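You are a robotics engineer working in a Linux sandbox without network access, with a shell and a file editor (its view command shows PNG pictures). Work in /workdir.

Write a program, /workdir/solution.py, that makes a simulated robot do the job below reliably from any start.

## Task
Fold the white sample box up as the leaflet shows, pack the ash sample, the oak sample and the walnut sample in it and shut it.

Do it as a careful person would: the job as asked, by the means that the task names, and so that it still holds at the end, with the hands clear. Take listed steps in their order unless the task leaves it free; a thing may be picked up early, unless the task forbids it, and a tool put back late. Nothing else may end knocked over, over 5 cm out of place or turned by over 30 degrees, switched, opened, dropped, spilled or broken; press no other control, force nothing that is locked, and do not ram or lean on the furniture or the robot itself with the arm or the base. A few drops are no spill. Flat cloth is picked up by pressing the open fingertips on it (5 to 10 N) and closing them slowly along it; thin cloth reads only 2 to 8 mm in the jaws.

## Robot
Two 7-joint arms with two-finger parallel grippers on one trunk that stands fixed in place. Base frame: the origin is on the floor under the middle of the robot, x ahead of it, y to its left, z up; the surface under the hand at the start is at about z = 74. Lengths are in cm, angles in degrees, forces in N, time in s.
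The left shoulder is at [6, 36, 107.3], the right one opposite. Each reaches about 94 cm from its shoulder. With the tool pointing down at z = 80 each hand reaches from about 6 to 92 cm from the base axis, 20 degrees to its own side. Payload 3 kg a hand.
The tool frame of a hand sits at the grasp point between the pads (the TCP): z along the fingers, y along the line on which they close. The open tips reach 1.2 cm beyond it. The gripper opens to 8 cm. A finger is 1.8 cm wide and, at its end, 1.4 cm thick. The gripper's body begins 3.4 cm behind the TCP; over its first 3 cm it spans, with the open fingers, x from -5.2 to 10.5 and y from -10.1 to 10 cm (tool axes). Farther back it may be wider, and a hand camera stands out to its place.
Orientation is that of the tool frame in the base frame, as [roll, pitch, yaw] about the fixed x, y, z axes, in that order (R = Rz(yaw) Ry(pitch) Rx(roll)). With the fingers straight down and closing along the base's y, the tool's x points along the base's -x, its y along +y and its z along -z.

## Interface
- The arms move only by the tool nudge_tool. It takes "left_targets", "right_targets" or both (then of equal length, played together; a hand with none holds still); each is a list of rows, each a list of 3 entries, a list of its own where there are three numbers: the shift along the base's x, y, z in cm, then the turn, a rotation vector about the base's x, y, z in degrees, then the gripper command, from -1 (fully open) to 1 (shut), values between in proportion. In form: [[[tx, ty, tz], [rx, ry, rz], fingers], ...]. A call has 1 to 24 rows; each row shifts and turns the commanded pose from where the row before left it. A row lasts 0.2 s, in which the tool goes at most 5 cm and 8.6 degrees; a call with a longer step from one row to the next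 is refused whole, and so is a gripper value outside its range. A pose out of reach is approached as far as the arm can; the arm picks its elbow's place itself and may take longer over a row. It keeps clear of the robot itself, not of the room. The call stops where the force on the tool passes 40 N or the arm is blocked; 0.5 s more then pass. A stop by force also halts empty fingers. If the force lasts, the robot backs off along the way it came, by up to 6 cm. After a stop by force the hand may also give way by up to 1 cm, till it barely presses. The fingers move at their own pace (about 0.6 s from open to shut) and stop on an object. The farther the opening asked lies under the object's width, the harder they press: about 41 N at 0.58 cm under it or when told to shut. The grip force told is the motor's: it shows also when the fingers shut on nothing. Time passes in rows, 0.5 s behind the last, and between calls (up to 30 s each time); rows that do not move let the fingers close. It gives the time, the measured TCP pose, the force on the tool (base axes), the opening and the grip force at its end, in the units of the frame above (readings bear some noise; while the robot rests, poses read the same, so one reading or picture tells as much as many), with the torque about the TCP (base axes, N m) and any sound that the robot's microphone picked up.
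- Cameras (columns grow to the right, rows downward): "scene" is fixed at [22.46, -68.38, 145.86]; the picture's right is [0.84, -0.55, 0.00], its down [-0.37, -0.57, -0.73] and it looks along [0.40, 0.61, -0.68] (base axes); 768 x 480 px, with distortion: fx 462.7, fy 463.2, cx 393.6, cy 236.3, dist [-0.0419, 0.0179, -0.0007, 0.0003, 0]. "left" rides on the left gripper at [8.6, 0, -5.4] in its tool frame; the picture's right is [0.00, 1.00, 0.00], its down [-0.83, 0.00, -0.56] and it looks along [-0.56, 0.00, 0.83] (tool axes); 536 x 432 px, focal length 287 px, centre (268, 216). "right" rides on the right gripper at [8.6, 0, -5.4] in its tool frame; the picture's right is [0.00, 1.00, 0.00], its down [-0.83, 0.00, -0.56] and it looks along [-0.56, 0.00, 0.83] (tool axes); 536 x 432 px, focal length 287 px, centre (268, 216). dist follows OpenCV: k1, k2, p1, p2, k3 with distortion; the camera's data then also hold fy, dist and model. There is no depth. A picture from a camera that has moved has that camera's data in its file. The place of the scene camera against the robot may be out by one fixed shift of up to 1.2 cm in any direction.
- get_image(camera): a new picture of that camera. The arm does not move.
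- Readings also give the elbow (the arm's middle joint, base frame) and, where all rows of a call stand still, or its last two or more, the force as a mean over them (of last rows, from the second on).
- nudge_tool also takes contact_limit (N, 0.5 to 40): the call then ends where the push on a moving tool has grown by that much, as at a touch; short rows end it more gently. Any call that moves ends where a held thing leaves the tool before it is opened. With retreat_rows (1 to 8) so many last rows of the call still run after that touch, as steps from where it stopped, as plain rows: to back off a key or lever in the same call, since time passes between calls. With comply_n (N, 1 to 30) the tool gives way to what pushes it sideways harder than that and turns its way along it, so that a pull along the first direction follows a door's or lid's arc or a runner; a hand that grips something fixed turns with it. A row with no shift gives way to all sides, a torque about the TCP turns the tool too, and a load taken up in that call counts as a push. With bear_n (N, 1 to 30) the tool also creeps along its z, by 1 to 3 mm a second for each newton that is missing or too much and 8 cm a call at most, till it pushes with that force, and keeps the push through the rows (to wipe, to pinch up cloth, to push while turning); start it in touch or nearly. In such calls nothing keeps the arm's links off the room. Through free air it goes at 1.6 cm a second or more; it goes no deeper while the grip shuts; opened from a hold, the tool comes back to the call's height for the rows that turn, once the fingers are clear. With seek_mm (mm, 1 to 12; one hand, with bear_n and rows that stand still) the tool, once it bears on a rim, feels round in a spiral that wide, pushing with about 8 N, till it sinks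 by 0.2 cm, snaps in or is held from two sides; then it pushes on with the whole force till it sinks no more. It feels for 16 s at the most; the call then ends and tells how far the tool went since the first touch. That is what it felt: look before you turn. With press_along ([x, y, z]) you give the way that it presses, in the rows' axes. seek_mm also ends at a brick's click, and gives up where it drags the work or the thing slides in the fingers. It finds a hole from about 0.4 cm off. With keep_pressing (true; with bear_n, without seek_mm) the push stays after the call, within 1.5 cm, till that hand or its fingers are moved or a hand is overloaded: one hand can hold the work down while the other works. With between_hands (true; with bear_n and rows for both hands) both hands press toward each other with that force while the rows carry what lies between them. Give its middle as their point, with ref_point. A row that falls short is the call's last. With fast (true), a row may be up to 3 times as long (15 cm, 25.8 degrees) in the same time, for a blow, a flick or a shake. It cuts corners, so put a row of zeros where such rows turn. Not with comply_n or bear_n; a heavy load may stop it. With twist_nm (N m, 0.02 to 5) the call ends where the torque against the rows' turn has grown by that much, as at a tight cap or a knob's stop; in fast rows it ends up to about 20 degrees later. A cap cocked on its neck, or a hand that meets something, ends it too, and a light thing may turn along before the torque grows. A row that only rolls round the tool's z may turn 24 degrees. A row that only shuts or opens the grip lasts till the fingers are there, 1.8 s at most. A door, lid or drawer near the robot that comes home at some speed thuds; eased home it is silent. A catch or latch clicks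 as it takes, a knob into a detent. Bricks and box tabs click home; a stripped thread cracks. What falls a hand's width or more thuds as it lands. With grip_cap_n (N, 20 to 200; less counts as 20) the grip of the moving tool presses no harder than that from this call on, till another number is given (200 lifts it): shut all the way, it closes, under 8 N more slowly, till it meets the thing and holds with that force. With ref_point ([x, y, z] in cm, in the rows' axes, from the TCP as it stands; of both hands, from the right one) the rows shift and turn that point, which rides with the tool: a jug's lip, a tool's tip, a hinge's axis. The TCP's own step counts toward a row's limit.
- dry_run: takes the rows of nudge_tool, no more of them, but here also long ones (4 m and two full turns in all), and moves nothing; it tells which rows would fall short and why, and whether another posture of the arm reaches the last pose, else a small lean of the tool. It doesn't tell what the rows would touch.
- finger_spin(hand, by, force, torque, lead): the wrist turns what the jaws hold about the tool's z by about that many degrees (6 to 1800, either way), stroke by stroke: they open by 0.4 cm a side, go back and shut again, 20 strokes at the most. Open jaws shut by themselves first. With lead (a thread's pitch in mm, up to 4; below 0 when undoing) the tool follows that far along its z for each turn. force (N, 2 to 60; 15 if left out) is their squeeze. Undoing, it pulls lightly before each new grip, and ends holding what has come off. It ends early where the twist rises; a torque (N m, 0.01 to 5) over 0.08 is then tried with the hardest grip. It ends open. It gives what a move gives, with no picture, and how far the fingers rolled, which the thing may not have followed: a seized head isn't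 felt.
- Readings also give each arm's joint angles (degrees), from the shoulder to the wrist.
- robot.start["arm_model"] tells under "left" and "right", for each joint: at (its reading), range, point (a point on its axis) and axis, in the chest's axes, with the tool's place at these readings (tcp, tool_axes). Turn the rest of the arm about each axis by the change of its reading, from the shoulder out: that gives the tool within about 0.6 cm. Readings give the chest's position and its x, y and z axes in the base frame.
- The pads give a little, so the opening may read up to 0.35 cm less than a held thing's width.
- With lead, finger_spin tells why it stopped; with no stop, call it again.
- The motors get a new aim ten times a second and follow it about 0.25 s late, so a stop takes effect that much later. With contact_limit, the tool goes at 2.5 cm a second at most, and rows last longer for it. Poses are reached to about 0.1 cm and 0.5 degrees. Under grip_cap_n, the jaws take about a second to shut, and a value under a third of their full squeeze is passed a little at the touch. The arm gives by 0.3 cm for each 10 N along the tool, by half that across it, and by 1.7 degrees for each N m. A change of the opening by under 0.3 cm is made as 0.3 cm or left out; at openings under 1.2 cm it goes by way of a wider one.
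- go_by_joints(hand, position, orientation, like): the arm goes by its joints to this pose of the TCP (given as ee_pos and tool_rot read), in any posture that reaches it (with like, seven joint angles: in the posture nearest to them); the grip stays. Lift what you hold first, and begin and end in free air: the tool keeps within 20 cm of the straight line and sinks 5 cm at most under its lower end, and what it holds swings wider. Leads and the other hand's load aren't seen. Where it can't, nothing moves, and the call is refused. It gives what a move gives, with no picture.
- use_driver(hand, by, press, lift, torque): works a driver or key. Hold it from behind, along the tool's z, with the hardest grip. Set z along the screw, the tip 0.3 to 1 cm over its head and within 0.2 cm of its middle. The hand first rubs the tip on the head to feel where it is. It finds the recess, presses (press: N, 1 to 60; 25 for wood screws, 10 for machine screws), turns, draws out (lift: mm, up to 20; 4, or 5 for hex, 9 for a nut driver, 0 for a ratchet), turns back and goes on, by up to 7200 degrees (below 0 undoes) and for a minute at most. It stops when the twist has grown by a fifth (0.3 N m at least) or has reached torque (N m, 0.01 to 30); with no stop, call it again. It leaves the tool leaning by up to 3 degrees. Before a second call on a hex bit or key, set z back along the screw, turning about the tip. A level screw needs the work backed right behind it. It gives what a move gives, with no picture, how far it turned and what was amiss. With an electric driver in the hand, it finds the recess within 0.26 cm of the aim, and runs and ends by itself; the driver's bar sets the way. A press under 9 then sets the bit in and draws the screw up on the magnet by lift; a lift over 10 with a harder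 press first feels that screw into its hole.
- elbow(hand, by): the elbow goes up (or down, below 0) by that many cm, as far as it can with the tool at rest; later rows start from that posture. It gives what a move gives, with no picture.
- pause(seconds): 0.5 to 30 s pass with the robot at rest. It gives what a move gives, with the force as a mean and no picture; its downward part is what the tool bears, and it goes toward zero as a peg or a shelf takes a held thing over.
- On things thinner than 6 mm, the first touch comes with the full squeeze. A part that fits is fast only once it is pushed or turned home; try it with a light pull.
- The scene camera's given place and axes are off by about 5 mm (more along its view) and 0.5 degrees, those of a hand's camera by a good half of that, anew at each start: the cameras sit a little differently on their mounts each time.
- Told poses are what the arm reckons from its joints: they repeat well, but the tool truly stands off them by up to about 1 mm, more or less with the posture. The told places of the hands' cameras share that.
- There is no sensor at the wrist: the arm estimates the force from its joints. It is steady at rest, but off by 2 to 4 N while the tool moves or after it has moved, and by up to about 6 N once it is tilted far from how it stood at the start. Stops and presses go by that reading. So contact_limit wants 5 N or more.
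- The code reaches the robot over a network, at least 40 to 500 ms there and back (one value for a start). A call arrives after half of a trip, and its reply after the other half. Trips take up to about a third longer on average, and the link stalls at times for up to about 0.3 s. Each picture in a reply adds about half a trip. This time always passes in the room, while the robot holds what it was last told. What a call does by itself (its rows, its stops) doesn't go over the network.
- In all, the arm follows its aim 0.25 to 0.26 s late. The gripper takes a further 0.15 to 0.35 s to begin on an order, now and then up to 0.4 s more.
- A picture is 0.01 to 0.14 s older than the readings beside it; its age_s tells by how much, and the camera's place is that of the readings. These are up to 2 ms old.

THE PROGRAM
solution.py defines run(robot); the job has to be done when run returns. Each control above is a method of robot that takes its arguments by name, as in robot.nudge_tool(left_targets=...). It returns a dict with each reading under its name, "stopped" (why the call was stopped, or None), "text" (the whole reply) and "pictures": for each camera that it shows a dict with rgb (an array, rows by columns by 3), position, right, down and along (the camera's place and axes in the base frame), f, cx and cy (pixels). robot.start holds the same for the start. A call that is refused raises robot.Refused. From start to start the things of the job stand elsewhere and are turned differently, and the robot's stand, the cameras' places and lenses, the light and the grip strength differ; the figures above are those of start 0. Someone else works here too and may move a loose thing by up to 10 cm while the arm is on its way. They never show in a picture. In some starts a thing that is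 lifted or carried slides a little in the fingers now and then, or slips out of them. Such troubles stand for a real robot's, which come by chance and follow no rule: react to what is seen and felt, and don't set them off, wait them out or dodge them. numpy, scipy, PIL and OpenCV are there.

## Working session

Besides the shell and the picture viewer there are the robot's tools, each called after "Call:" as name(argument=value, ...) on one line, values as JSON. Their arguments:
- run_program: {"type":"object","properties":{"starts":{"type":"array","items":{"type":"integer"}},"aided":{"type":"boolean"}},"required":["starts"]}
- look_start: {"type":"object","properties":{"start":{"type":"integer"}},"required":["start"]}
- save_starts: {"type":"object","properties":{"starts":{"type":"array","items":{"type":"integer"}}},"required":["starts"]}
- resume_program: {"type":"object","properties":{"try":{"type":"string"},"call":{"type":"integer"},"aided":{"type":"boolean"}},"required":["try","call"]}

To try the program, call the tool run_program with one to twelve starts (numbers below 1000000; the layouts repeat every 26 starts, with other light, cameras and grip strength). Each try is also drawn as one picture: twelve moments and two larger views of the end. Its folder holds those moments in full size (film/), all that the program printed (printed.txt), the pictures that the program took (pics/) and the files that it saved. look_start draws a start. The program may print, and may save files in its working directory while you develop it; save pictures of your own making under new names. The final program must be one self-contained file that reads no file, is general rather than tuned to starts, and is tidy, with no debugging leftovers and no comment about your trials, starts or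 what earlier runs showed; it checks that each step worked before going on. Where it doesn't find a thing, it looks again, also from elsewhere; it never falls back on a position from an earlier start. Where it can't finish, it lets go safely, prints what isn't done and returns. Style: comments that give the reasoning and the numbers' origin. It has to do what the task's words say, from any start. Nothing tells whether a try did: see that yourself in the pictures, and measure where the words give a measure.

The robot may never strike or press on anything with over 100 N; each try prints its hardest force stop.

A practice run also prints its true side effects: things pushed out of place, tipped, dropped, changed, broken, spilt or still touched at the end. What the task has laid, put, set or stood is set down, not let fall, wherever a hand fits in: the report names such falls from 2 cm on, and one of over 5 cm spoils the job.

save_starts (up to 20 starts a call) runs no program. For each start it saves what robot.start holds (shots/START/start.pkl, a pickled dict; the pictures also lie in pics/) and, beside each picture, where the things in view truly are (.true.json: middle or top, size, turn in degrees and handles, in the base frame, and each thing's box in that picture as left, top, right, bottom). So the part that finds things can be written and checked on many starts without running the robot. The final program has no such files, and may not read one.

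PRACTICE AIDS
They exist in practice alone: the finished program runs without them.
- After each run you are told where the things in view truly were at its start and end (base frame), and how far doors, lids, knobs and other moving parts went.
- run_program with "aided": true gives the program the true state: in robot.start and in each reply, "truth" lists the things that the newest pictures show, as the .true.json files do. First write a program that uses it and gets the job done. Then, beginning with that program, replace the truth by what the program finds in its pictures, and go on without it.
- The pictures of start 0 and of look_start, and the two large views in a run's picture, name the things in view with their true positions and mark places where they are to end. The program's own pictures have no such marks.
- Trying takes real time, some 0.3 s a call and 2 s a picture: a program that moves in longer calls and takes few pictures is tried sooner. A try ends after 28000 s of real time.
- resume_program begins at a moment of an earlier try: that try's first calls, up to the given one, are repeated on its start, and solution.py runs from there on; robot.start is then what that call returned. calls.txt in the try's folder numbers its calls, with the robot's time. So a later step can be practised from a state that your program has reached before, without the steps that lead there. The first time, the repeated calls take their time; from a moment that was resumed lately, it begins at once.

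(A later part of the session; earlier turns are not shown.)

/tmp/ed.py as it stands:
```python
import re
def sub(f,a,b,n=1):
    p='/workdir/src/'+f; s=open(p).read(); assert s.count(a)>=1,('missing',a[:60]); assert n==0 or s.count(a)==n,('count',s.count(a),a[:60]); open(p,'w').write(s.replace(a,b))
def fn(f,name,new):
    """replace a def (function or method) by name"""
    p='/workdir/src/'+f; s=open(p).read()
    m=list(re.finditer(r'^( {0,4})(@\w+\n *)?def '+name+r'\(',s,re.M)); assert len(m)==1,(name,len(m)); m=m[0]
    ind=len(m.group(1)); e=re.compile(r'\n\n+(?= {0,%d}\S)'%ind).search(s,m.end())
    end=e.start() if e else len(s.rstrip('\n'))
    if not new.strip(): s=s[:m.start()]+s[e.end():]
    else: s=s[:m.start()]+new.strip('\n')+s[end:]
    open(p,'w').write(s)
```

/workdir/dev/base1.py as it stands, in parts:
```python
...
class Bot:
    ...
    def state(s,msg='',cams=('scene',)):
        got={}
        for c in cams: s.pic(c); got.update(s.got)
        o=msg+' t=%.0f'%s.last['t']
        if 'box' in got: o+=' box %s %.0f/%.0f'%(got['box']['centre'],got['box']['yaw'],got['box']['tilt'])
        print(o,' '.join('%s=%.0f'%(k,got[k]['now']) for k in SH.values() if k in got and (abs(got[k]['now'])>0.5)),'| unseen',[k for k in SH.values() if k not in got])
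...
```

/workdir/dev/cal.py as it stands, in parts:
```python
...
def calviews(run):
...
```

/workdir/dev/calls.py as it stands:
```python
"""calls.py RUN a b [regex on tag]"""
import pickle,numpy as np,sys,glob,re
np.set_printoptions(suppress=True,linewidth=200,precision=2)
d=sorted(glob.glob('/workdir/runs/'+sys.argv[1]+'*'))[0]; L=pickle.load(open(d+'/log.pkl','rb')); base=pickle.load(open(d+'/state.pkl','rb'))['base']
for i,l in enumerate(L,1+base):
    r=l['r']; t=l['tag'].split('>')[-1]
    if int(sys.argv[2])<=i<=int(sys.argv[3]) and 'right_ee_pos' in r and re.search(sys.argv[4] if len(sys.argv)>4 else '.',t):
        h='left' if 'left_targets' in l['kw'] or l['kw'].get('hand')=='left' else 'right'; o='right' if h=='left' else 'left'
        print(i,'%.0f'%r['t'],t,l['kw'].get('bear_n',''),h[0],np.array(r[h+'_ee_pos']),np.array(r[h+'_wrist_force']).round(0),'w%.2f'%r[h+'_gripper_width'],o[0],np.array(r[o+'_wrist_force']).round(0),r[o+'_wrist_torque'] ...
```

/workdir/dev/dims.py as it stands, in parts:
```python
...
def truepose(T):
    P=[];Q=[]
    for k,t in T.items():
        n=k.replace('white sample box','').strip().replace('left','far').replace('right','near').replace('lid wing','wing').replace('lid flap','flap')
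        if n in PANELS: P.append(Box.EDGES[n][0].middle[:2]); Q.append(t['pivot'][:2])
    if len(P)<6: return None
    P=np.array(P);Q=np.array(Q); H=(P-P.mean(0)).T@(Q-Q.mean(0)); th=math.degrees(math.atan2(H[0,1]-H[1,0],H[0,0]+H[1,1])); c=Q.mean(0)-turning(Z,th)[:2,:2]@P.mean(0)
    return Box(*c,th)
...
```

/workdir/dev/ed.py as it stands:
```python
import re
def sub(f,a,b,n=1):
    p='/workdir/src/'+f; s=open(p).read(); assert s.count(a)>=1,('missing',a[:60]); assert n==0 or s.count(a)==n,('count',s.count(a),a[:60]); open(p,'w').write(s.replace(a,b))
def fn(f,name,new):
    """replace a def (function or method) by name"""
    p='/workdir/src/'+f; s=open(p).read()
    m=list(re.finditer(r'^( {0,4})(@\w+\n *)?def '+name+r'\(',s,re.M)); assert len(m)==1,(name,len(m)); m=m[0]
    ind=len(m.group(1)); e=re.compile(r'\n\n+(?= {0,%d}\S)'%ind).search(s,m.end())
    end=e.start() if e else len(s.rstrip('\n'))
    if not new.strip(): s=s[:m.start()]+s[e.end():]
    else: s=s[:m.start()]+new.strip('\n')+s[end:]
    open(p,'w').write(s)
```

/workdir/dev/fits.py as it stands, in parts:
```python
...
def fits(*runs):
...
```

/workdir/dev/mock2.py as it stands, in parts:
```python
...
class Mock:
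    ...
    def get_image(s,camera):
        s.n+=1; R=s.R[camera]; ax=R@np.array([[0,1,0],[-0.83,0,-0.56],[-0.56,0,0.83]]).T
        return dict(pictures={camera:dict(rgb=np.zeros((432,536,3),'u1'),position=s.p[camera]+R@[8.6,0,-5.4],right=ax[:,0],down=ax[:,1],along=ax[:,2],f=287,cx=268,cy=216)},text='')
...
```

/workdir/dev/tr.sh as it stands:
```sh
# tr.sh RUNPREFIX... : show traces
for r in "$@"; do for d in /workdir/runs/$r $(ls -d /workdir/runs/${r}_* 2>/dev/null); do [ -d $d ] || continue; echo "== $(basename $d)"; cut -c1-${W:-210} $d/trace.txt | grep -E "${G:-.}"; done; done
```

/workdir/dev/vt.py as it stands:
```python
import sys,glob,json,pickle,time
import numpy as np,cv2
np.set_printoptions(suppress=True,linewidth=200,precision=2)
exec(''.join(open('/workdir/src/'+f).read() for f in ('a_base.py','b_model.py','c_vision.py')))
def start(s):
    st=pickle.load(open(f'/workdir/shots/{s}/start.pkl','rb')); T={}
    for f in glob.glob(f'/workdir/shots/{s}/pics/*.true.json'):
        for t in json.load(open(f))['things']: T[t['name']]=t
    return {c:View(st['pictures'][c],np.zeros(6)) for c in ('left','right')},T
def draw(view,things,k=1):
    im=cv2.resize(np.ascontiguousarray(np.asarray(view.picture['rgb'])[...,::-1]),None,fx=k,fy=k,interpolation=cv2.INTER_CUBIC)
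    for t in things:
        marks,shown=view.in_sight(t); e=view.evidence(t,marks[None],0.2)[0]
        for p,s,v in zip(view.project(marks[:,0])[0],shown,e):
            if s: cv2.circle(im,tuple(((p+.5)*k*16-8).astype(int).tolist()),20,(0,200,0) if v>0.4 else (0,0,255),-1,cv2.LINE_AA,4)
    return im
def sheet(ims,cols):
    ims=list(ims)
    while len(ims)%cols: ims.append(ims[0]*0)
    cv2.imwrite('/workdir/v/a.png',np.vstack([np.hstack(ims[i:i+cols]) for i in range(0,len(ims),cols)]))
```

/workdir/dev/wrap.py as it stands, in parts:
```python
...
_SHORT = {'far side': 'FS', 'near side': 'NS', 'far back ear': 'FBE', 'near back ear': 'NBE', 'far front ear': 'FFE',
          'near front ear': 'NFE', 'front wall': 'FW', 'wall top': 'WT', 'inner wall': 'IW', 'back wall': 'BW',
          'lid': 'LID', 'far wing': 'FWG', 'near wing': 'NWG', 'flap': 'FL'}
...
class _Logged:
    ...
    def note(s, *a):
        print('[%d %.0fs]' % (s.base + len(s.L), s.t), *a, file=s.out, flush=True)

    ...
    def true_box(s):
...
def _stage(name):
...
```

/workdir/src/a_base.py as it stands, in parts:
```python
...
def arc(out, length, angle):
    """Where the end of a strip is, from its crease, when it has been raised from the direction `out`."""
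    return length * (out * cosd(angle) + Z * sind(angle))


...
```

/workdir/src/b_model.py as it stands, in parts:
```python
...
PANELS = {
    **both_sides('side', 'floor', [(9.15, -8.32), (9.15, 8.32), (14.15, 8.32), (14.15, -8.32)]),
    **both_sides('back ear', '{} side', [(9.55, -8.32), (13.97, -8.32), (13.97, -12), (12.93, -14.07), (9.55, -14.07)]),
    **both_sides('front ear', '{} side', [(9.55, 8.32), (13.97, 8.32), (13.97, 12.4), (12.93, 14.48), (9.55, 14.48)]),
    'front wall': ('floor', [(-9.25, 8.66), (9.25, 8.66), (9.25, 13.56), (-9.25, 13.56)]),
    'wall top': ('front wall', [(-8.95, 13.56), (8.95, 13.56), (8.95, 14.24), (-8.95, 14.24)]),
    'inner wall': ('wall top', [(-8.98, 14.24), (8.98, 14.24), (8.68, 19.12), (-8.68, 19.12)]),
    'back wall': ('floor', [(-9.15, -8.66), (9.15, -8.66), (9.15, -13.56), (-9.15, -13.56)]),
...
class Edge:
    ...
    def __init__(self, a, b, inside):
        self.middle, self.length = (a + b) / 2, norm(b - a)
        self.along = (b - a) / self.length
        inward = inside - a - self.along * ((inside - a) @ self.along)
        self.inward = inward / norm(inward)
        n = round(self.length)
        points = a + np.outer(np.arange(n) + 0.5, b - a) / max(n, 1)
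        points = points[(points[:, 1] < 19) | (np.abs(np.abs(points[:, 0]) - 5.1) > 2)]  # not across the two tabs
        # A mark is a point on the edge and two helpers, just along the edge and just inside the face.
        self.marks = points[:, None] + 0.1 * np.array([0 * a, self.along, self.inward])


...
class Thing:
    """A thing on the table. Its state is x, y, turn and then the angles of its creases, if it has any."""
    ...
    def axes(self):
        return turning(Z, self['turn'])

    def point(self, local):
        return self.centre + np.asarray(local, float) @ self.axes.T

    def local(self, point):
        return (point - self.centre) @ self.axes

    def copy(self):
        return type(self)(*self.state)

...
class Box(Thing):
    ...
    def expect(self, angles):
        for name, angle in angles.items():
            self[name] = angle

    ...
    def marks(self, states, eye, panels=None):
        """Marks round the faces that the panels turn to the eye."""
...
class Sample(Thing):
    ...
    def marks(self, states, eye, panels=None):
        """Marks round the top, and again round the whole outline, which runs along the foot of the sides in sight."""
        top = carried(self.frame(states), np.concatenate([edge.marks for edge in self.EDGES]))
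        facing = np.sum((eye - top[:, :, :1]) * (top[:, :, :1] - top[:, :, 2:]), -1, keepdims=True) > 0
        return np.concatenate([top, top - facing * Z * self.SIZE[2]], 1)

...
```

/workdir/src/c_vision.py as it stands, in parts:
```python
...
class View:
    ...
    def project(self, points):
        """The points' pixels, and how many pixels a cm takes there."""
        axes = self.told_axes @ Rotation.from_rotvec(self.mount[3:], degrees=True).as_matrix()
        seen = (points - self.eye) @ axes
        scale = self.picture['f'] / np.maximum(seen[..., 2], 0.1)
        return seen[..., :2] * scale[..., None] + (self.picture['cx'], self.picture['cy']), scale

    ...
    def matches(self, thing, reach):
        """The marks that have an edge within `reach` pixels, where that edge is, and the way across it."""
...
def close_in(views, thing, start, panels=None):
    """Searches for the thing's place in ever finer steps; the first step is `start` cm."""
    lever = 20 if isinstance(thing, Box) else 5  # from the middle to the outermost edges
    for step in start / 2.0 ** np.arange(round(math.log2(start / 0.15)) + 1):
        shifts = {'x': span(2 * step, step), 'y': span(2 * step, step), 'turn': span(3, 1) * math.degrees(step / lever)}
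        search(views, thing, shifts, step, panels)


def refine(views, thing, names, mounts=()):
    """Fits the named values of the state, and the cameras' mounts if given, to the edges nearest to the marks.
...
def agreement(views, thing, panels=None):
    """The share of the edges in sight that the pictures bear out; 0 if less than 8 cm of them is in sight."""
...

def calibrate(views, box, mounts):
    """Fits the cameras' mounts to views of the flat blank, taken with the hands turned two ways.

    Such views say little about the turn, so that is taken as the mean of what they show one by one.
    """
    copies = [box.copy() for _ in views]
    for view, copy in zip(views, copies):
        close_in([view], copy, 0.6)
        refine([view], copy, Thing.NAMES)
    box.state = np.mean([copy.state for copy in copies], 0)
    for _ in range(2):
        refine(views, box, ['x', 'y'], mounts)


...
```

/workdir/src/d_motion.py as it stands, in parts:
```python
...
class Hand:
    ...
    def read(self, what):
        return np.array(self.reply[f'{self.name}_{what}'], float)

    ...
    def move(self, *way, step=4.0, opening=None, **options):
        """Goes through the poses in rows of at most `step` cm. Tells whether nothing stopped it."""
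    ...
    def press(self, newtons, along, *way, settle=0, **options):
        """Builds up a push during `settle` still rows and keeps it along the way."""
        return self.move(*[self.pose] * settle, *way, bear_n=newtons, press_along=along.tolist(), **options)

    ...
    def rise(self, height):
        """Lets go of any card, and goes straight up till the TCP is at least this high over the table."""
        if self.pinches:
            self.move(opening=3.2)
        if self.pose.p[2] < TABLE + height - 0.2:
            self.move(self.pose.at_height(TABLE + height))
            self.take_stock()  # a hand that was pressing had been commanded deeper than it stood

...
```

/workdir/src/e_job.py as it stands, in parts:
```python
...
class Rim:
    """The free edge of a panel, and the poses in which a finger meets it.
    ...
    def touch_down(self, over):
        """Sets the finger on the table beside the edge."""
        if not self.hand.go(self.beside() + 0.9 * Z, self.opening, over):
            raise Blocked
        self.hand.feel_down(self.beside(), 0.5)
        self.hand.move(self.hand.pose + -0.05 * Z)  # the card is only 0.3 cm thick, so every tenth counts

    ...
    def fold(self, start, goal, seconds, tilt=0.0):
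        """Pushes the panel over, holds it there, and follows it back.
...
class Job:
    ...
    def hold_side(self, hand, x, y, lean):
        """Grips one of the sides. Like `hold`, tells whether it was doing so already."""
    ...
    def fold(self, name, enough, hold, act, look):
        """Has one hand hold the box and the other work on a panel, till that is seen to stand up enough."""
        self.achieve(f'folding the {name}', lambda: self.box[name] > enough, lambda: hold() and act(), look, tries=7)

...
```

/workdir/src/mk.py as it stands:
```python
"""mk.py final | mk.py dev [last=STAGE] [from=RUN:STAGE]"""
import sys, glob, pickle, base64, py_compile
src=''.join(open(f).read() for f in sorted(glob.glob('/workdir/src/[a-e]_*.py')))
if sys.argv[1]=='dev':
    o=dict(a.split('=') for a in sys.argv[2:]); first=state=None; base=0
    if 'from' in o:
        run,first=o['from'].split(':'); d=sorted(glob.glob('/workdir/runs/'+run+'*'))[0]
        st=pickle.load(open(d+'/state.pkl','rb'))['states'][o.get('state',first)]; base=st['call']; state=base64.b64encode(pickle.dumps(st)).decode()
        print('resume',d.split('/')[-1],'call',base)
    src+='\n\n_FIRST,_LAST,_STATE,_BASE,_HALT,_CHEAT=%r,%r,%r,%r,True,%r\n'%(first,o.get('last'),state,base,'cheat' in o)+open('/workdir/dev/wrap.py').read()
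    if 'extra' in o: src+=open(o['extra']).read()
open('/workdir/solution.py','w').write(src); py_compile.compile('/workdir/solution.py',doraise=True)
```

```bash
cd /workdir; W=170 sh dev/tr.sh 044 | grep -v samples | sed 's/cpu.*//' | head -120
```

```text
== 044_start1
[0 0s] ## survey
[15 17s] box [ 66.1  -1.6 -47.3] [ 66.2  -1.2 -47. ] edge 38.6 obstacles 4619 [ 85.6 -65. ] [98.8 19.8]
[15 17s] ## clear_table
[75 120s] ## place_blank
[80 124s] fit ok ag 0.92 [ 66.1  -1.6 -47.3] err [-0.11 -0.44 -0.3 ]  
[99 163s] fit ok ag 0.93 [ 58.2  -8.3 -22.7] err [-0.18 -0.47 -0.23]  
[117 196s] fit ok ag 0.93 [52.2 -7.4 -7.2] err [-0.13 -0.45 -0.32]  
[129 214s] fit ok ag 0.92 [53.7 -7.5 -6.9] err [-0.17 -0.45 -0.25]  
[141 232s] fit ok ag 0.93 [56.3 -7.5 -3.4] err [-0.16 -0.47 -0.24]  
[153 251s] fit ok ag 0.93 [56.2 -4.6 -1.1] err [-0.17 -0.49 -0.12]  
[153 251s] ## calibrate
[171 275s] box [56.4 -4.1 -1. ] [56.4 -4.1 -1. ] mounts [-0.04  0.35 -0.13  0.26 -0.02  0.11] [ 0.25  0.07 -0.03 -0.2   0.31 -0.02]
[171 275s] ## fold_sides
[183 297s] fit ok ag 0.99 [56.4 -4.2 -1. ] err [-0.01  0.01 -0.01] FS=1/0(0.97)  
[208 338s] fit ok ag 0.71 [56.2 -4.3 -2.1] err [ 0.04 -0.03 -0.14] FS=33/31(0.45)  
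[240 390s] fit ok ag 0.72 [56.8 -4.2 -0.2] err [ 0.04 -0.   -0.19] NS=27/27(1.00)  
[252 405s] fit ok ag 0.72 [56.8 -4.1 -0.2] err [ 0.07 -0.04 -0.06] FS=33/31(0.45)  
[266 441s] fit ok ag 0.65 [56.6 -4.2 -0.6] err [-0.01 -0.   -0.14] FS=82/83(0.39)  
[280 476s] fit ok ag 0.48 [56.8 -4.2 -0.4] err [ 0.11 -0.04 -0.41] NS=82/83(0.39)  
[280 476s] ## fold_ears
[293 504s] fit ok ag 0.47 [56.7 -4.2 -0.4] err [ 0.01 -0.02 -0.36] FS=2/76(0.38) FBE=69/86(0.00)  
[306 533s] fit ok ag 0.47 [56.8 -4.3 -0.4] err [ 0.14 -0.1  -0.28] NS=120/77(0.16) NBE=-2/86(0.47)  
[319 551s] fit ok ag 0.44 [56.9 -4.7 -0.1] err [ 0.15 -0.46  0.04] FS=75/76(0.39) FFE=-1/-1(0.67)  
[332 579s] fit ok ag 0.50 [56.9 -4.6  0.2] err [ 0.17 -0.43  0.17] FS=77/77(0.52) FFE=87/88(0.55)  
[345 609s] fit ok ag 0.53 [56.9 -4.5  0.2] err [ 0.23 -0.35  0.24] NS=76/77(0.48) NFE=85/86(0.55)  
[345 609s] ## fold_front
[355 621s] fit ok ag 0.42 [57.  -4.4  0.3] err [ 0.13 -0.35 -0.05] FW=1/0(1.00) WT=-2/-0(0.00) IW=11(0.86) ~NS=77/90  
[380 672s] fit ok ag 0.37 [57.  -4.5  0.3] err [ 0.13 -0.29  0.02] FW=4/0(0.36) WT=-41/-0(0.05) IW=38(0.54)  
[404 722s] fit ok ag 0.34 [57.  -4.5  0.3] err [ 0.12 -0.27  0.  ] FW=1/0(1.00) WT=80/-0(0.05) IW=96(0.15)  
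[428 771s] fit ok ag 0.31 [57.  -4.5  0.2] err [ 0.14 -0.29 -0.1 ] FW=90/0(0.23) WT=-0/-0(0.35) IW=72(0.24)  
[453 821s] fit ok ag 0.32 [57.  -4.5  0.1] err [ 0.14 -0.3  -0.2 ] FW=90/0(0.23) WT=-0/-0(0.30) IW=73(0.26)  
[477 871s] fit ok ag 0.32 [57.  -4.5  0.2] err [ 0.15 -0.31 -0.34] FW=90/0(0.25) WT=-1/-0(0.30) IW=72(0.26)  
[502 922s] fit ok ag 0.32 [57.1 -4.5  0.1] err [ 0.05 -0.31 -0.43] FW=91/0(0.25) WT=-6/-0(0.38) IW=100(0.22)  
[510 934s] ## end
== 044_start18
[0 0s] ## survey
[15 20s] box [70.2 -6.2 17.3] [70.2 -5.5 17. ] edge 53.9 obstacles 525 [ 91.7 -22.2] [98.5 -0.2]
[15 20s] ## clear_table
[63 109s] ## place_blank
[68 114s] fit ok ag 0.91 [70.3 -6.2 17.1] err [ 0.07 -0.72 -0.46]  
[81 149s] fit ok ag 0.90 [67.7 -7.4  2.3] err [ 0.08 -0.76 -0.11]  
[93 172s] fit ok ag 0.90 [67.5 -0.9  2. ] err [ 0.03 -0.67 -0.11]  
[105 196s] fit ok ag 0.89 [65.1 -0.8 -1.2] err [ 0.08 -0.73 -0.26]  
[105 196s] ## calibrate
[123 226s] box [65.1 -0.1 -1. ] [65.  -0.1 -1. ] mounts [ 0.09  0.53  0.25  0.15 -0.61 -0.07] [ 0.27  0.31 -0.06  0.34  0.48 -0.01]
[123 226s] ## fold_sides
[135 251s] fit ok ag 1.00 [65.2 -0.2 -1.2] err [ 0.06  0.03 -0.22] FS=-0/0(1.00)  
[160 298s] fit ok ag 0.72 [65.  -0.3 -2.2] err [-0.03  0.04  0.08] FS=33/32(0.45)  
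[176 332s] fit ok ag 0.56 [65.4 -0.2 -1.2] err [ 0.12  0.03 -0.05] NS=32/30(0.45)  
[188 352s] fit ok ag 0.70 [65.4 -0.2 -1.2] err [ 0.1   0.02 -0.06] FS=34/32(0.45)  
[202 390s] fit ok ag 0.61 [65.3 -0.2 -1.5] err [ 0.02 -0.03  0.16] FS=82/82(0.39)  
[216 430s] fit ok ag 0.43 [65.5 -0.2 -1. ] err [ 0.11 -0.02 -0.07] NS=82/83(0.40)  
[216 430s] ## fold_ears
[229 462s] fit ok ag 0.42 [65.5 -0.3 -1.4] err [ 0.06  0.02 -0.26] FS=-2/75(0.34) FBE=53/87(0.00)  
[242 495s] fit ok ag 0.50 [65.5 -0.3 -1.2] err [ 0.09 -0.01 -0.1 ] NS=76/76(0.52) NBE=85/86(0.50)  
[255 517s] fit ok ag 0.43 [65.4 -0.8 -1.2] err [ 0.03 -0.49 -0.2 ] FS=74/75(0.41) FFE=-1/-1(0.67)  
[268 549s] fit ok ag 0.50 [65.4 -0.7 -0.7] err [ 0.05 -0.53  0.06] FS=76/77(0.53) FFE=87/89(0.68)  
[281 582s] fit ok ag 0.54 [65.6 -0.7 -0.8] err [ 0.11 -0.48  0.34] NS=75/77(0.42) NFE=87/88(0.68)  
[281 582s] ## fold_front
[291 598s] fit ok ag 0.44 [65.6 -0.5 -0.6] err [ 0.11 -0.43  0.03] FW=2/0(1.00) WT=-0/-0(0.00) IW=8(0.83) ~NS=77/90  
[315 653s] fit ok ag 0.55 [65.5 -0.5 -0.5] err [ 0.03 -0.42  0.11] FW=-1/0(1.00) WT=-1/-0(0.00) IW=11(0.95)  
[339 708s] fit ok ag 0.54 [65.5 -0.5 -0.5] err [ 0.03 -0.44  0.01] FW=-0/0(1.00) WT=-1/-0(0.00) IW=10(0.95)  
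[364 765s] fit ok ag 0.55 [65.6 -0.6 -0.5] err [ 0.07 -0.47 -0.18] FW=-1/0(1.00) WT=-2/-0(0.00) IW=11(0.95)  
[389 821s] fit ok ag 0.57 [65.6 -0.6 -0.5] err [-0.03 -0.4  -0.18] FW=-0/0(1.00) WT=-1/-0(0.00) IW=10(0.98)  
[414 877s] fit ok ag 0.38 [65.6 -0.6 -0.5] err [-0.02 -0.44 -0.05] FW=3/0(0.36) WT=-33/-0(0.05) IW=33(0.54)  
[438 933s] fit ok ag 0.37 [65.6 -0.6 -0.4] err [-0.03 -0.37  0.1 ] FW=3/0(1.00) WT=19/0(0.10) IW=40(0.14)  
[446 949s] ## end
```

```bash
cd /workdir && python3 dev/calls.py 044_start18 292 312 | cut -c1-110; python3 - <<'EOF'
exec(open('/workdir/dev/fits.py').read())
F=fits('044_start18'); f=[f for f in F if f['call']==291][0]
print(f['true'].state)
sheet([draw(v,[f['true']],2)[:620] for v in f['views']],2)
EOF
```

```text
292 602 swing:626  l [64.82 19.29 87.04] [ 0. -0.  1.] w7.94 r [0. 1. 1.] 0.12 
293 603 go:639  l [64.72 15.21 84.98] [2. 0. 1.] w7.94 r [0. 2. 2.] 0.21 
294 607 go:641  l [64.68 15.16 76.23] [ 0.  1. -1.] w7.94 r [-0.  1.  2.] 0.13 
295 610 feel_down:600  l [64.77 15.2  75.42] [1. 0. 0.] w7.94 r [-0.  1.  1.] 0.11 STOP
296 611 touch_down:691  l [64.78 15.2  75.4 ] [1. 0. 2.] w7.94 r [0. 1. 1.] 0.18 
297 613 prise:697 15 l [64.91 14.36 75.37] [ 3. 14.  1.] w8.00 r [-3. -9.  3.] -0.05 
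298 616 prise:703 15 l [64.91 14.15 76.62] [ 5. 14. -1.] w8.00 r [ -4. -11.   3.] -0.06 
299 618 prise:703 15 l [64.91 13.71 77.89] [ 5. 14.  2.] w8.00 r [ -4. -11.   3.] -0.08 
300 620 back_off:710  l [64.6  14.48 77.91] [1. 0. 0.] w7.94 r [ 0. -1.  1.] 0.1 
301 620 go:639  l [64.63 14.55 76.29] [0. 1. 1.] w7.94 r [ 1. -0.  1.] 0.13 
302 622 feel_down:600  l [64.6  14.49 75.76] [0. 0. 2.] w7.94 r [ 0. -2.  2.] 0.2 STOP
303 624 touch_down:691  l [64.61 14.51 75.78] [1. 0. 3.] w7.94 r [ 0. -1.  1.] 0.05 
304 626 prise:697 9 l [64.62 13.5  75.76] [2. 5. 3.] w7.97 r [ 0. -3.  0.] -0.02 
305 629 prise:703 9 l [64.58 11.38 77.75] [ 2.  2. -1.] w7.94 r [ 1. -1.  0.] 0.1 
306 632 prise:703 9 l [64.56  8.26 79.66] [1. 2. 0.] w7.94 r [ 1. -1.  1.] 0.02 
307 637 fold:746  l [64.63  5.7  84.17] [ 2.  1. -1.] w7.94 r [ 1. -1.  1.] 0.16 
308 644 wait:603  r [56.36 -5.99 77.75] [ 1. -1.  1.] w0.26 l [ 2.  1. -1.] -0.13 
309 646 fold:748  l [64.71 12.27 80.9 ] [1. 0. 0.] w7.94 r [ 0. -2.  3.] 0.07 
310 648 rise:615  l [64.68 12.3  94.25] [2. 0. 0.] w7.94 r [ 1. -0.  1.] 0.15 
311 651 go:639  l [58.72 11.42 94.26] [ 3.  1. -0.] w7.94 r [ 1. -0.  0.] 0.12 
[65.5  -0.1  -0.64 76.8  90.1  86.7  85.8  88.4  88.    0.   -0.2   0.2   0.   -0.    0.1   0.2   0.  ]
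```

View /workdir/v/a.png

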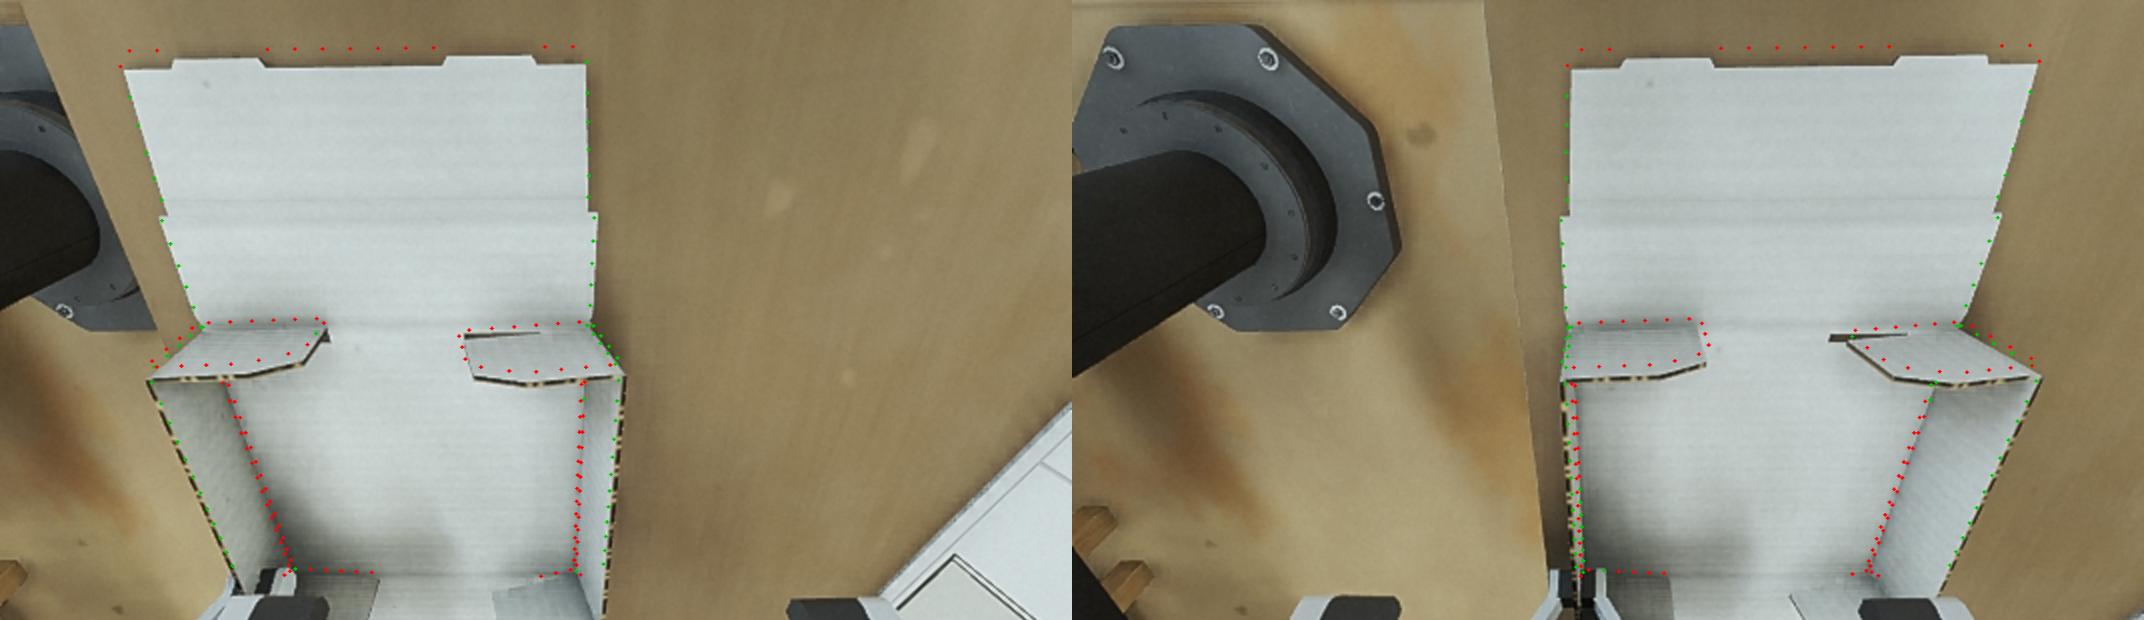

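```bash
cd /workdir && python3 - <<'EOF'
exec(open('/workdir/dev/dims.py').read().split("if __name")[0])
# rectified strips in the true box frame, mount zero
ims=[]
for run in ('041_start0','044_start18','044_start1'):
    V,M,T,S=calviews(run); b=truepose(T)
    row=[]
    for v in (V[0],V[2],V[3]):
        g=np.stack(np.meshgrid(np.arange(-15,15,0.06),np.arange(21,5,-0.06),[0.3]),-1)[:,:,0]
        px=v.project(b.point(g))[0].astype(np.float32); im=cv2.remap(np.ascontiguousarray(v.picture['rgb'][...,::-1]),px,None,cv2.INTER_CUBIC)
        for y in (8.66,13.56,14.24,18.85,19.15):
            r=int(round((21-y)/0.06)); 
            for c in range(0,500,50): cv2.line(im,(c,r),(c+12,r),(0,0,255),1)
        for x in (-14.1,-9.15,9.15,14.1):
            c=int(round((x+15)/0.06))
            for r in range(0,260,50): cv2.line(im,(c,r),(c,r+12),(0,0,255),1)
        ims.append(im)
sheet(ims,3)
EOF
```

```text
(no output)
```

View /workdir/v/a.png

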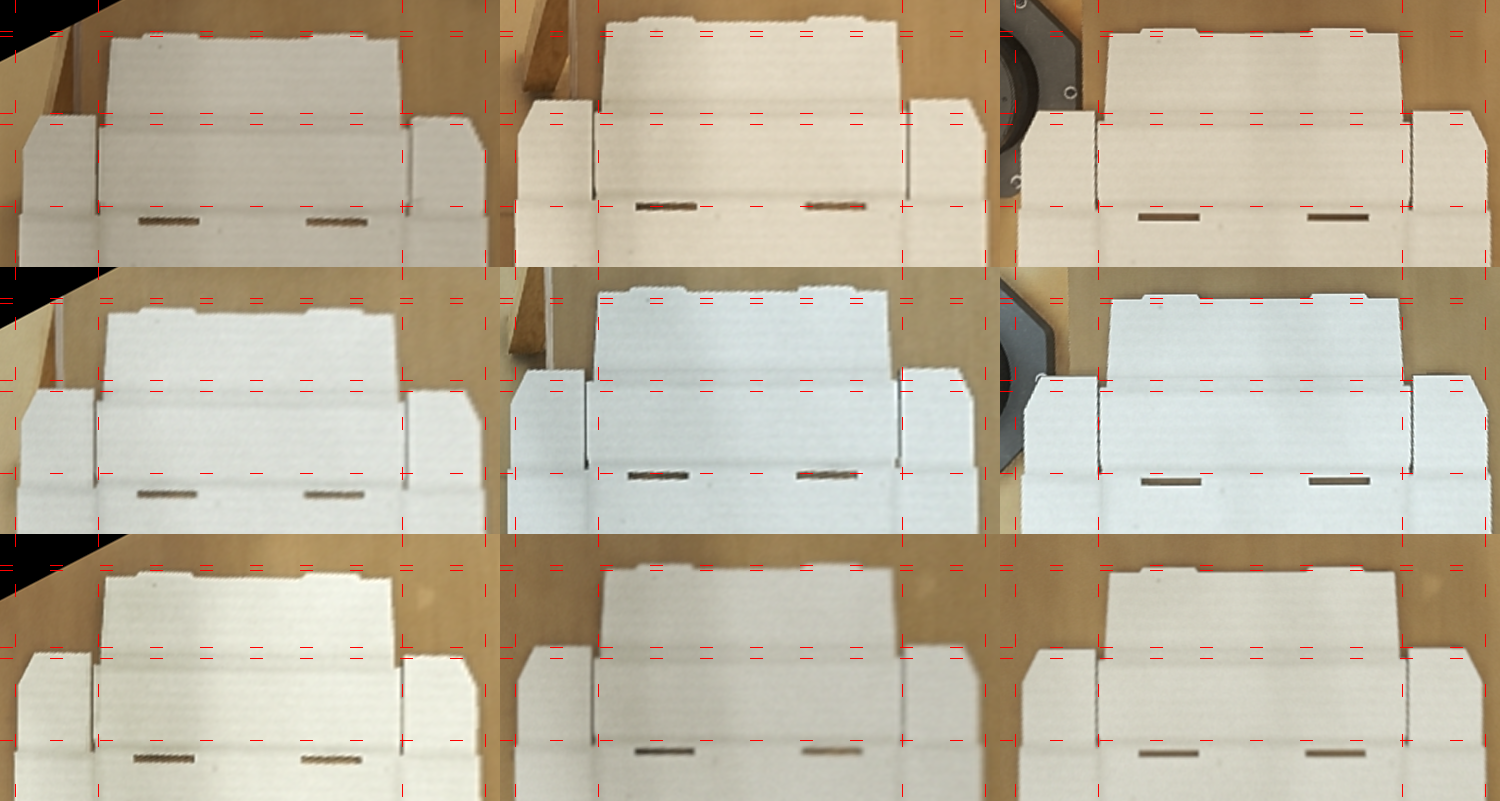

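```bash
cd /workdir && python3 - <<'EOF'
exec(open('dev/ed.py').read())
sub('b_model.py','(13.97, 12.4), (12.93, 14.48), (9.55, 14.48)','(13.97, 12.3), (12.93, 14.35), (9.55, 14.35)')
sub('b_model.py','(8.68, 19.12), (-8.68, 19.12)','(8.68, 18.95), (-8.68, 18.95)')
sub('b_model.py','points[:, 1] < 19)','points[:, 1] < 18.9)')
EOF
python3 - <<'EOF'
exec(open('/workdir/dev/dims.py').read().split("if __name")[0])
# per-view 6-dof resection against the true pose
for run in ('041_start0','044_start18','044_start1'):
    V,M,T,S=calviews(run); b=truepose(T); print(run)
    for v in V:
        v.mount=np.zeros(6); c=b.copy(); close_in([v],c,0.6); refine([v],c,Thing.NAMES); refine([v],c,Thing.NAMES)
        e=c.state[:3]-b.state[:3]; ag=agreement([v],c)
        for _ in range(2): refine([v],c,[],[v.mount])
        good,found,across=v.matches(c,4); marks=c.marks(c.state[None],v.eye)[0]; px,sc=v.project(marks[good,0]); r=np.sum((found-px)*across,1)/sc; l=c.local(marks[good,0])
        sel=lambda m: '%.2f'%-np.median(r[m]) if m.any() else ' -- '
        print(' ',v.picture['hand'].ljust(5),e,'%.2f %.2f'%(ag,agreement([v],c)),v.mount,'out: IW',sel(l[:,1]>18.9),'FE',sel(abs(l[:,1]-14.35)<.01),'BE',sel(abs(l[:,1]+14.07)<.01),'FL',sel(l[:,1]<-34),'FS',sel(l[:,0]>14.1),'NS',sel(l[:,0]<-14.1))
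EOF
```

```text
041_start0
  right [ 0.15 -0.16 -0.39] 0.93 0.95 [ 0.25  0.09 -0.17  0.04 -0.27 -0.11] out: IW 0.03 FE 0.01 BE 0.03 FL 0.01 FS 0.00 NS -0.00
  right [ 0.34  0.2  -0.25] 1.00 1.00 [ 0.06  0.25 -0.2   0.21 -0.12 -0.24] out: IW  --  FE  --  BE 0.01 FL 0.00 FS 0.02 NS 0.00
  left  [0.   0.63 0.03] 0.95 0.93 [ 0.22 -0.04  0.19  0.04 -0.3  -0.13] out: IW 0.03 FE 0.00 BE 0.05 FL 0.01 FS -0.01 NS -0.00
  left  [0.21 0.1  0.05] 0.95 1.00 [ 0.13  0.03  0.14  0.2  -0.2  -0.12] out: IW 0.01 FE -0.04 BE  --  FL  --  FS 0.01 NS -0.00
044_start18
  right [ 0.05 -0.6  -0.16] 0.93 0.93 [-0.32 -0.   -0.01 -0.01  0.33  0.12] out: IW 0.03 FE 0.01 BE 0.03 FL 0.01 FS -0.00 NS -0.02
  right [ 0.69 -0.04 -0.24] 1.00 1.00 [-0.27  0.04 -0.14 -0.07  0.41  0.24] out: IW  --  FE  --  BE 0.01 FL -0.00 FS 0.02 NS 0.00
  left  [-0.43  0.65  0.17] 0.91 0.92 [ 0.34 -0.1   0.02 -0.13 -0.34 -0.12] out: IW 0.03 FE 0.01 BE 0.04 FL 0.01 FS 0.00 NS -0.00
  left  [0.36 0.18 0.25] 0.97 0.97 [ 0.24  0.13 -0.03  0.19 -0.34 -0.26] out: IW 0.01 FE -0.02 BE  --  FL  --  FS 0.01 NS -0.00
044_start1
  right [-0.12 -0.44 -0.2 ] 0.93 0.95 [-0.19 -0.26 -0.07 -0.39  0.2   0.09] out: IW 0.03 FE 0.01 BE 0.02 FL 0.02 FS 0.01 NS -0.02
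  right [ 0.56 -0.13 -0.22] 1.00 0.99 [-0.25  0.02 -0.13 -0.1   0.38  0.26] out: IW  --  FE  --  BE 0.02 FL -0.00 FS 0.02 NS 0.02
  left  [-0.05  0.13  0.08] 0.92 0.92 [ 0.09  0.12 -0.13  0.1  -0.07 -0.02] out: IW 0.03 FE 0.00 BE 0.05 FL 0.01 FS 0.00 NS -0.02
  left  [ 0.1  -0.17  0.17] 0.88 0.92 [-0.09  0.28 -0.15  0.34  0.1  -0.04] out: IW 0.01 FE -0.02 BE  --  FL  --  FS 0.01 NS 0.01
```

```bash
cd /workdir && python3 - <<'EOF'
exec(open('dev/ed.py').read())
fn('c_vision.py','refine','''
def adjust(views, matches, thing, names, mounts=()):
    """Fits the named values of the state, and the cameras' mounts if given, to the edges that were matched.

    Values that the pictures say little about stay where they are, within about 0.5 cm or 3 degrees, and
    the mounts within the 0.3 cm and 0.3 degrees that the task gives for them.
    """
    slots = [thing.NAMES.index(name) for name in names]
    start = np.concatenate([thing.state[slots], *mounts])
    slack = np.r_[[0.5 if name in ('x', 'y') else 3 for name in names], np.full(6 * len(mounts), 0.3)]

    def apply(values):
        for i, mount in enumerate(mounts):
            mount[:] = values[len(slots) + 6 * i:][:6]
        state = thing.state.copy()
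        state[slots] = values[:len(slots)]
        return state

    def misfit(values):
        state, parts = apply(values), [(values - start) / slack]
        for view, (good, found, across) in zip(views, matches):
            pixels = view.project(thing.marks(state[None], view.eye)[0, good, 0])[0]
            parts.append(np.sum((pixels - found) * across, 1) / 0.7)  # edges are found to about 0.7 pixels
        return np.concatenate(parts)

    loss = 'soft_l1' if mounts else 'cauchy'  # the mounts may have several pixels to go
    thing.state = apply(optimize.least_squares(misfit, start, loss=loss, x_scale=slack, max_nfev=15).x)


def refine(views, thing, names):
    for reach in (4, 3):
        adjust(views, [view.matches(thing, reach) for view in views], thing, names)
''')
fn('c_vision.py','calibrate','''
def calibrate(views, box, mounts):
    """Fits the cameras' mounts to views of the flat blank, taken with the hands turned two ways.

    Such views say little about the turn, so that is taken as the mean of what they show one by one.
    """
    copies = [box.copy() for _ in views]
    for view, copy in zip(views, copies):
        close_in([view], copy, 0.6)
        refine([view], copy, Thing.NAMES)
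    box.state = np.mean([copy.state for copy in copies], 0)
    adjust(views, [view.matches(copy, 4) for view, copy in zip(views, copies)], box, ['x', 'y'], mounts)
''')
EOF
python3 dev/cal.py 041_start0 043_start18 044_start18 044_start1 | grep -v single | sed 's/np.float64//g'; sed -i "s/box, \['x', 'y'\], mounts/box, Thing.NAMES, mounts/" src/c_vision.py;  python3 dev/cal.py 041_start0 043_start18 044_start18 044_start1 | grep joint; sed -i "s/box, Thing.NAMES, mounts/box, ['x', 'y'], mounts/" src/c_vision.py
```

```text
041_start0 [59.2, -3.5, 74.2] 180.0
 truth [59.22 -3.47] -0.49137023290643006 resid [0.11 0.05]
 ag [(0.95), (0.99), (0.97), (1.0)]
 joint [-0.06  0.1  -0.14] [ 0.17  0.04  0.15  0.22 -0.7  -0.12] [ 0.44  0.24 -0.25  0.39 -0.12 -0.37]
043_start18 [64.5, -0.4, 74.2] -179.0
 truth [64.53 -0.41] 0.9169233827916037 resid [0.12 0.06]
 ag [(0.92), (1.0), (0.93), (0.98)]
 joint [-0.09 -0.09 -0.05] [ 0.03  0.19  0.18 -0.17 -0.7  -0.13] [ 0.74  0.23 -0.12  0.32 -0.03 -0.23]
044_start18 [65.0, -0.1, 74.2] 179.0
 truth [65.03 -0.13] -1.0423876766033315 resid [0.14 0.06]
 ag [(0.93), (1.0), (0.93), (0.97)]
 joint [-0.08 -0.06  0.01] [-0.04  0.2   0.15 -0.14 -0.6  -0.08] [ 0.75  0.21 -0.12  0.34 -0.09 -0.25]
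044_start1 [56.4, -4.1, 74.2] 179.0
 truth [56.36 -4.14] -0.9289136130749677 resid [0.13 0.05]
 ag [(0.95), (1.0), (0.9), (0.93)]
 joint [-0.03 -0.06 -0.04] [-0.11  0.04 -0.18 -0.02 -0.07  0.08] [ 0.63 -0.01 -0.07 -0.21 -0.14 -0.2 ]
 joint [-0.13  0.12  0.41] [-0.18  0.05  0.13  0.3  -0.26 -0.51] [ 0.09  0.19 -0.22  0.28  0.33 -0.74]
 joint [-0.23 -0.08  1.05] [-0.66  0.18  0.14 -0.07  0.21 -0.9 ] [ 0.01  0.09 -0.08  0.05  0.93 -0.97]
 joint [-0.2  -0.04  1.07] [-0.7   0.19  0.12 -0.04  0.26 -0.84] [ 0.03  0.08 -0.09  0.08  0.87 -0.96]
 joint [-0.11 -0.05  0.54] [-0.49  0.04 -0.21  0.03  0.43 -0.31] [ 0.26 -0.08 -0.05 -0.34  0.35 -0.59]
```

```bash
cd /workdir && cat > dev/x2.py <<'EOF'

def _sync(self,tag=''):
    r=_R; r.get_image(camera='scene'); tb=r.true_box(); T=r.fresh
    if tb is not None: self.box.state[:3]=tb
    self.box.expect({p:T[p]['now'] for p in PANELS if p in T})
    r.note(tag,tb,' '.join('%s=%.1f'%(_SHORT[p],T[p]['now']) for p in ('front wall','wall top','inner wall','near side','far side','back wall') if p in T),'zIW',T.get('inner wall',{}).get('centre',[0,0,0])[2],'tilt',T.get('box',{}).get('tilt'),
      'L',self.left.read('ee_pos'),self.left.read('wrist_force'),'R',self.right.read('wrist_force'))
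def _exp(self):
    r=_R; L,R=self.left,self.right; r.fresh={}
    _sync(self)
    self.hold_side(R,-9.15,-5,20); _sync(self,'held')
    rim=Rim(self,L,(-7.6,8.66),Y,10.3,0); out=self.box.axes@Y
    down=R.pose
    R.move(down+1.3*Z); 
    rim.touch_down(11); box=self.box.copy(); _sync(self,'raised'); self.box=box
    L.press(7,-out,settle=10); _sync(self,'pressed'); self.box=box
    R.move(down,step=0.3); _sync(self,'lowered'); self.box=box
    a0=5
    for a in (12,20,28,38):
        c=L.pose+-arc(out,10,a0); L.press(7 if a<25 else 5,-out,*[c+arc(out,10,v) for v in np.linspace(a0,a,8)[1:]]); a0=a; _sync(self,'a%d'%a); self.box=box
    rim.length=9.6
    rim.fold(40,82,6,rim.tilt); L.rise(13); _sync(self,'free')
Job.fold_front=_exp; _stage('fold_front')
EOF
python3 src/mk.py dev from=044_start18:fold_front last=fold_front extra=dev/x2.py
```

```text
resume 044_start18 call 281
```

Call:
resume_program(try="044_start18", call=281, aided=true)

```text
start 18: the program ran to its end; ended at 638 s after 31 calls; force stops 0; side effects: sample box right side is still touched; picture: runs/045_start18/film.png
truly, at the start (base frame, cm): white sample box middle [70.2, -5.5, 74.1], turned -163.0 degrees; ash sample middle [62.6, 22.2, 74.8], turned 89.0 degrees; white sample box inside top [70.3, -5.6, 74.3], turned -163.0 degrees; oak sample middle [70.3, 26.2, 74.8], turned -90.0 degrees; walnut sample middle [92.1, 29.4, 74.8], turned -119.0 degrees; white sample box right side middle [59.1, -8.9, 74.1], turned to 0.0 degrees (shut 90.0, open 0.0); white sample box inner wall middle [65.3, 10.5, 74.1], turned to -0.0 degrees (shut 90.0, open 0.0); white sample box right front ear middle [55.8, 1.8, 74.1], turned to -0.0 degrees (shut 90.0, open 0.0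); white sample box wall top middle [66.1, 7.8, 74.1], turned to -0.0 degrees (shut 90.0, open 0.0); white sample box right back ear middle [62.4, -19.5, 74.1], turned to 0.0 degrees (shut 90.0, open 0.0); white sample box front wall middle [66.9, 5.2, 74.1], turned to -0.0 degrees (shut 90.0, open 0.0); white sample box back wall middle [73.5, -16.1, 74.1], turned to -0.0 degrees (shut 90.0, open 0.0); white sample box right lid wing middle [66.6, -29.7, 74.1], turned to 0.0 degrees (shut 90.0, open 0.0); white sample box left front ear middle [77.9, 8.7, 74.1], turned to -0.0 degrees (shut 90.0, open 0.0)
truly, at the end (base frame, cm): white sample box middle [65.4, -0.3, 74.1], turned 179.0 degrees; ash sample middle [59.9, 29.3, 74.8], turned 90.0 degrees; white sample box inside top [65.4, -0.5, 74.3], turned 179.0 degrees; oak sample middle [68.0, 29.2, 74.8], turned -90.0 degrees; walnut sample middle [92.1, 29.4, 74.8], turned -119.0 degrees; white sample box right back ear middle [58.8, -8.7, 76.6], turned to 85.8 degrees (shut 90.0, open 0.0); white sample box right side middle [56.3, -0.1, 76.6], turned to 90.4 degrees (shut 90.0, open 0.0); white sample box back wall middle [65.2, -11.4, 74.1], turned to 0.0 degrees (shut 90.0, open 0.0); white sample box right front ear middle [59.5, 8.3, 76.6], turned to 88.1 degrees (shut 90.0, open 0.0); white sample box wall top middle [65.8, 13.6, 74.2], turned to 0.1 degrees (shut 90.0, open 0.0); white sample box front wall middle [65.7, 10.8, 74.2], turned to 0.2 degrees (shut 90.0, open 0.0); white sample box inner wall middle [65.9, 16.3, 74.2], turned to 0.1 degrees (shut 90.0, open 0.0); white sample box left back ear middle [72.3, -9.0, 77.2], turned to 86.8 degrees (shut 90.0, open 0.0); white sample box left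 front ear middle [72.5, 7.9, 77.2], turned to 88.5 degrees (shut 90.0, open 0.0); white sample box lid middle [64.9, -22.0, 74.2], turned to -0.0 degrees (shut 90.0, open 0.0); white sample box left side middle [75.2, -0.6, 76.6], turned to 76.8 degrees (shut 90.0, open 0.0)
truly, parts that move: white sample box right side turns from 90 (shut) to 0 (open) degrees: 0 at the start, 0 to 139.4 on the way, 90.4 at the end; white sample box inner wall turns from 90 (shut) to 0 (open) degrees: -0 at the start, -0.1 to 6.6 on the way, 0.1 at the end; white sample box right front ear turns from 90 (shut) to 0 (open) degrees: -0 at the start, -6.9 to 151.6 on the way, 88.1 at the end; white sample box wall top turns from 90 (shut) to 0 (open) degrees: -0 at the start, -0.2 to 7.3 on the way, 0.1 at the end; white sample box right back ear turns from 90 (shut) to 0 (open) degrees: 0 at the start, -7.1 to 147.9 on the way, 85.8 at the end; white sample box front wall turns from 90 (shut) to 0 (open) degrees: -0 at the start, -0.7 to 7.8 on the way, 0.2 at the end; white sample box back wall turns from 90 (shut) to 0 (open) degrees: -0 at the start, -2.1 to -0 on the way, 0 at the end; white sample box right lid wing turns from 90 (shut) to 0 (open) degrees: 0 at the start, 0 to 0.1 on the way, 0.1 at the end
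```

```bash
cd /workdir; W=200 sh dev/tr.sh 045
```

```text
== 045_start18
[281 583s] ## fold_front
[282 583s]  [65.5 -0.2 -1.1] FW=0.0 WT=-0.2 FS=76.8 BW=-0.0 zIW 0 tilt 0 L [72.7 11.2 94.2] [ 1.2 -0.1  0.3] R [-0.4 -0.3 19.5]
[288 593s] held [65.5 -0.3 -1.5] FW=0.0 WT=-0.2 NS=90.5 FS=76.8 BW=0.0 zIW 0 tilt 0 L [72.7 11.2 94.2] [ 1.2 -0.1  0.3] R [1.2 1.  2.5]
[295 607s] raised [65.5 -0.5 -1. ] FW=1.7 WT=1.2 IW=0.9 NS=90.2 FS=76.8 BW=-1.9 zIW 74.2 tilt 4 L [58.2 15.6 75.5] [ 1.3 -0.1  0.7] R [ 1.5  1.4 -1.5]
[297 610s] pressed [65.5 -0.7 -0.8] FW=1.9 WT=1.2 IW=0.9 NS=90.2 FS=76.8 BW=-2.1 zIW 74.2 tilt 4 L [58.2 14.5 75.5] [2.5 4.9 1.7] R [ 1.5  1.4 -1.5]
[299 612s] lowered [65.5 -0.6 -0.8] FW=0.7 WT=0.0 IW=-0.1 NS=90.3 FS=76.8 BW=-0.8 zIW 74.2 tilt 1 L [58.2 14.5 75.5] [2.5 4.9 1.7] R [-0.4 -6.6  6.9]
[301 615s] a12 [65.5 -0.6 -1. ] FW=4.4 WT=2.9 IW=2.5 NS=90.4 FS=76.8 BW=-0.7 zIW 74.9 tilt 1 L [58.2 14.5 76.6] [ 2.2  6.4 -0.2] R [-0.4 -6.6  6.9]
[303 618s] a20 [65.5 -0.6 -1. ] FW=7.8 WT=7.3 IW=6.6 NS=90.4 FS=76.8 BW=-0.5 zIW 75.8 tilt 0 L [58.2 14.2 77.9] [ 1.7  7.5 -0.2] R [-0.4 -6.6  6.9]
[305 620s] a28 [65.4 -0.3 -1.4] FW=0.2 WT=0.1 IW=0.1 NS=90.3 FS=76.8 BW=-0.2 zIW 74.2 tilt 0 L [58.2 13.7 79.2] [ 1.5  1.7 -1.7] R [-0.4 -6.6  6.9]
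[307 623s] a38 [65.4 -0.3 -1.4] FW=0.2 WT=0.1 IW=0.1 NS=90.4 FS=76.8 BW=-0.1 zIW 74.2 tilt 0 L [58.1 12.6 80.8] [ 0.7  0.5 -1.5] R [-0.4 -6.6  6.9]
[312 638s] free [65.4 -0.3 -1.4] FW=0.2 WT=0.1 IW=0.1 NS=90.4 FS=76.8 BW=0.0 zIW 74.2 tilt 0 L [58.2 12.7 87. ] [ 0.6 -0.7 -1.1] R [-0.4 -6.6  6.9]
[312 638s] ## end
```

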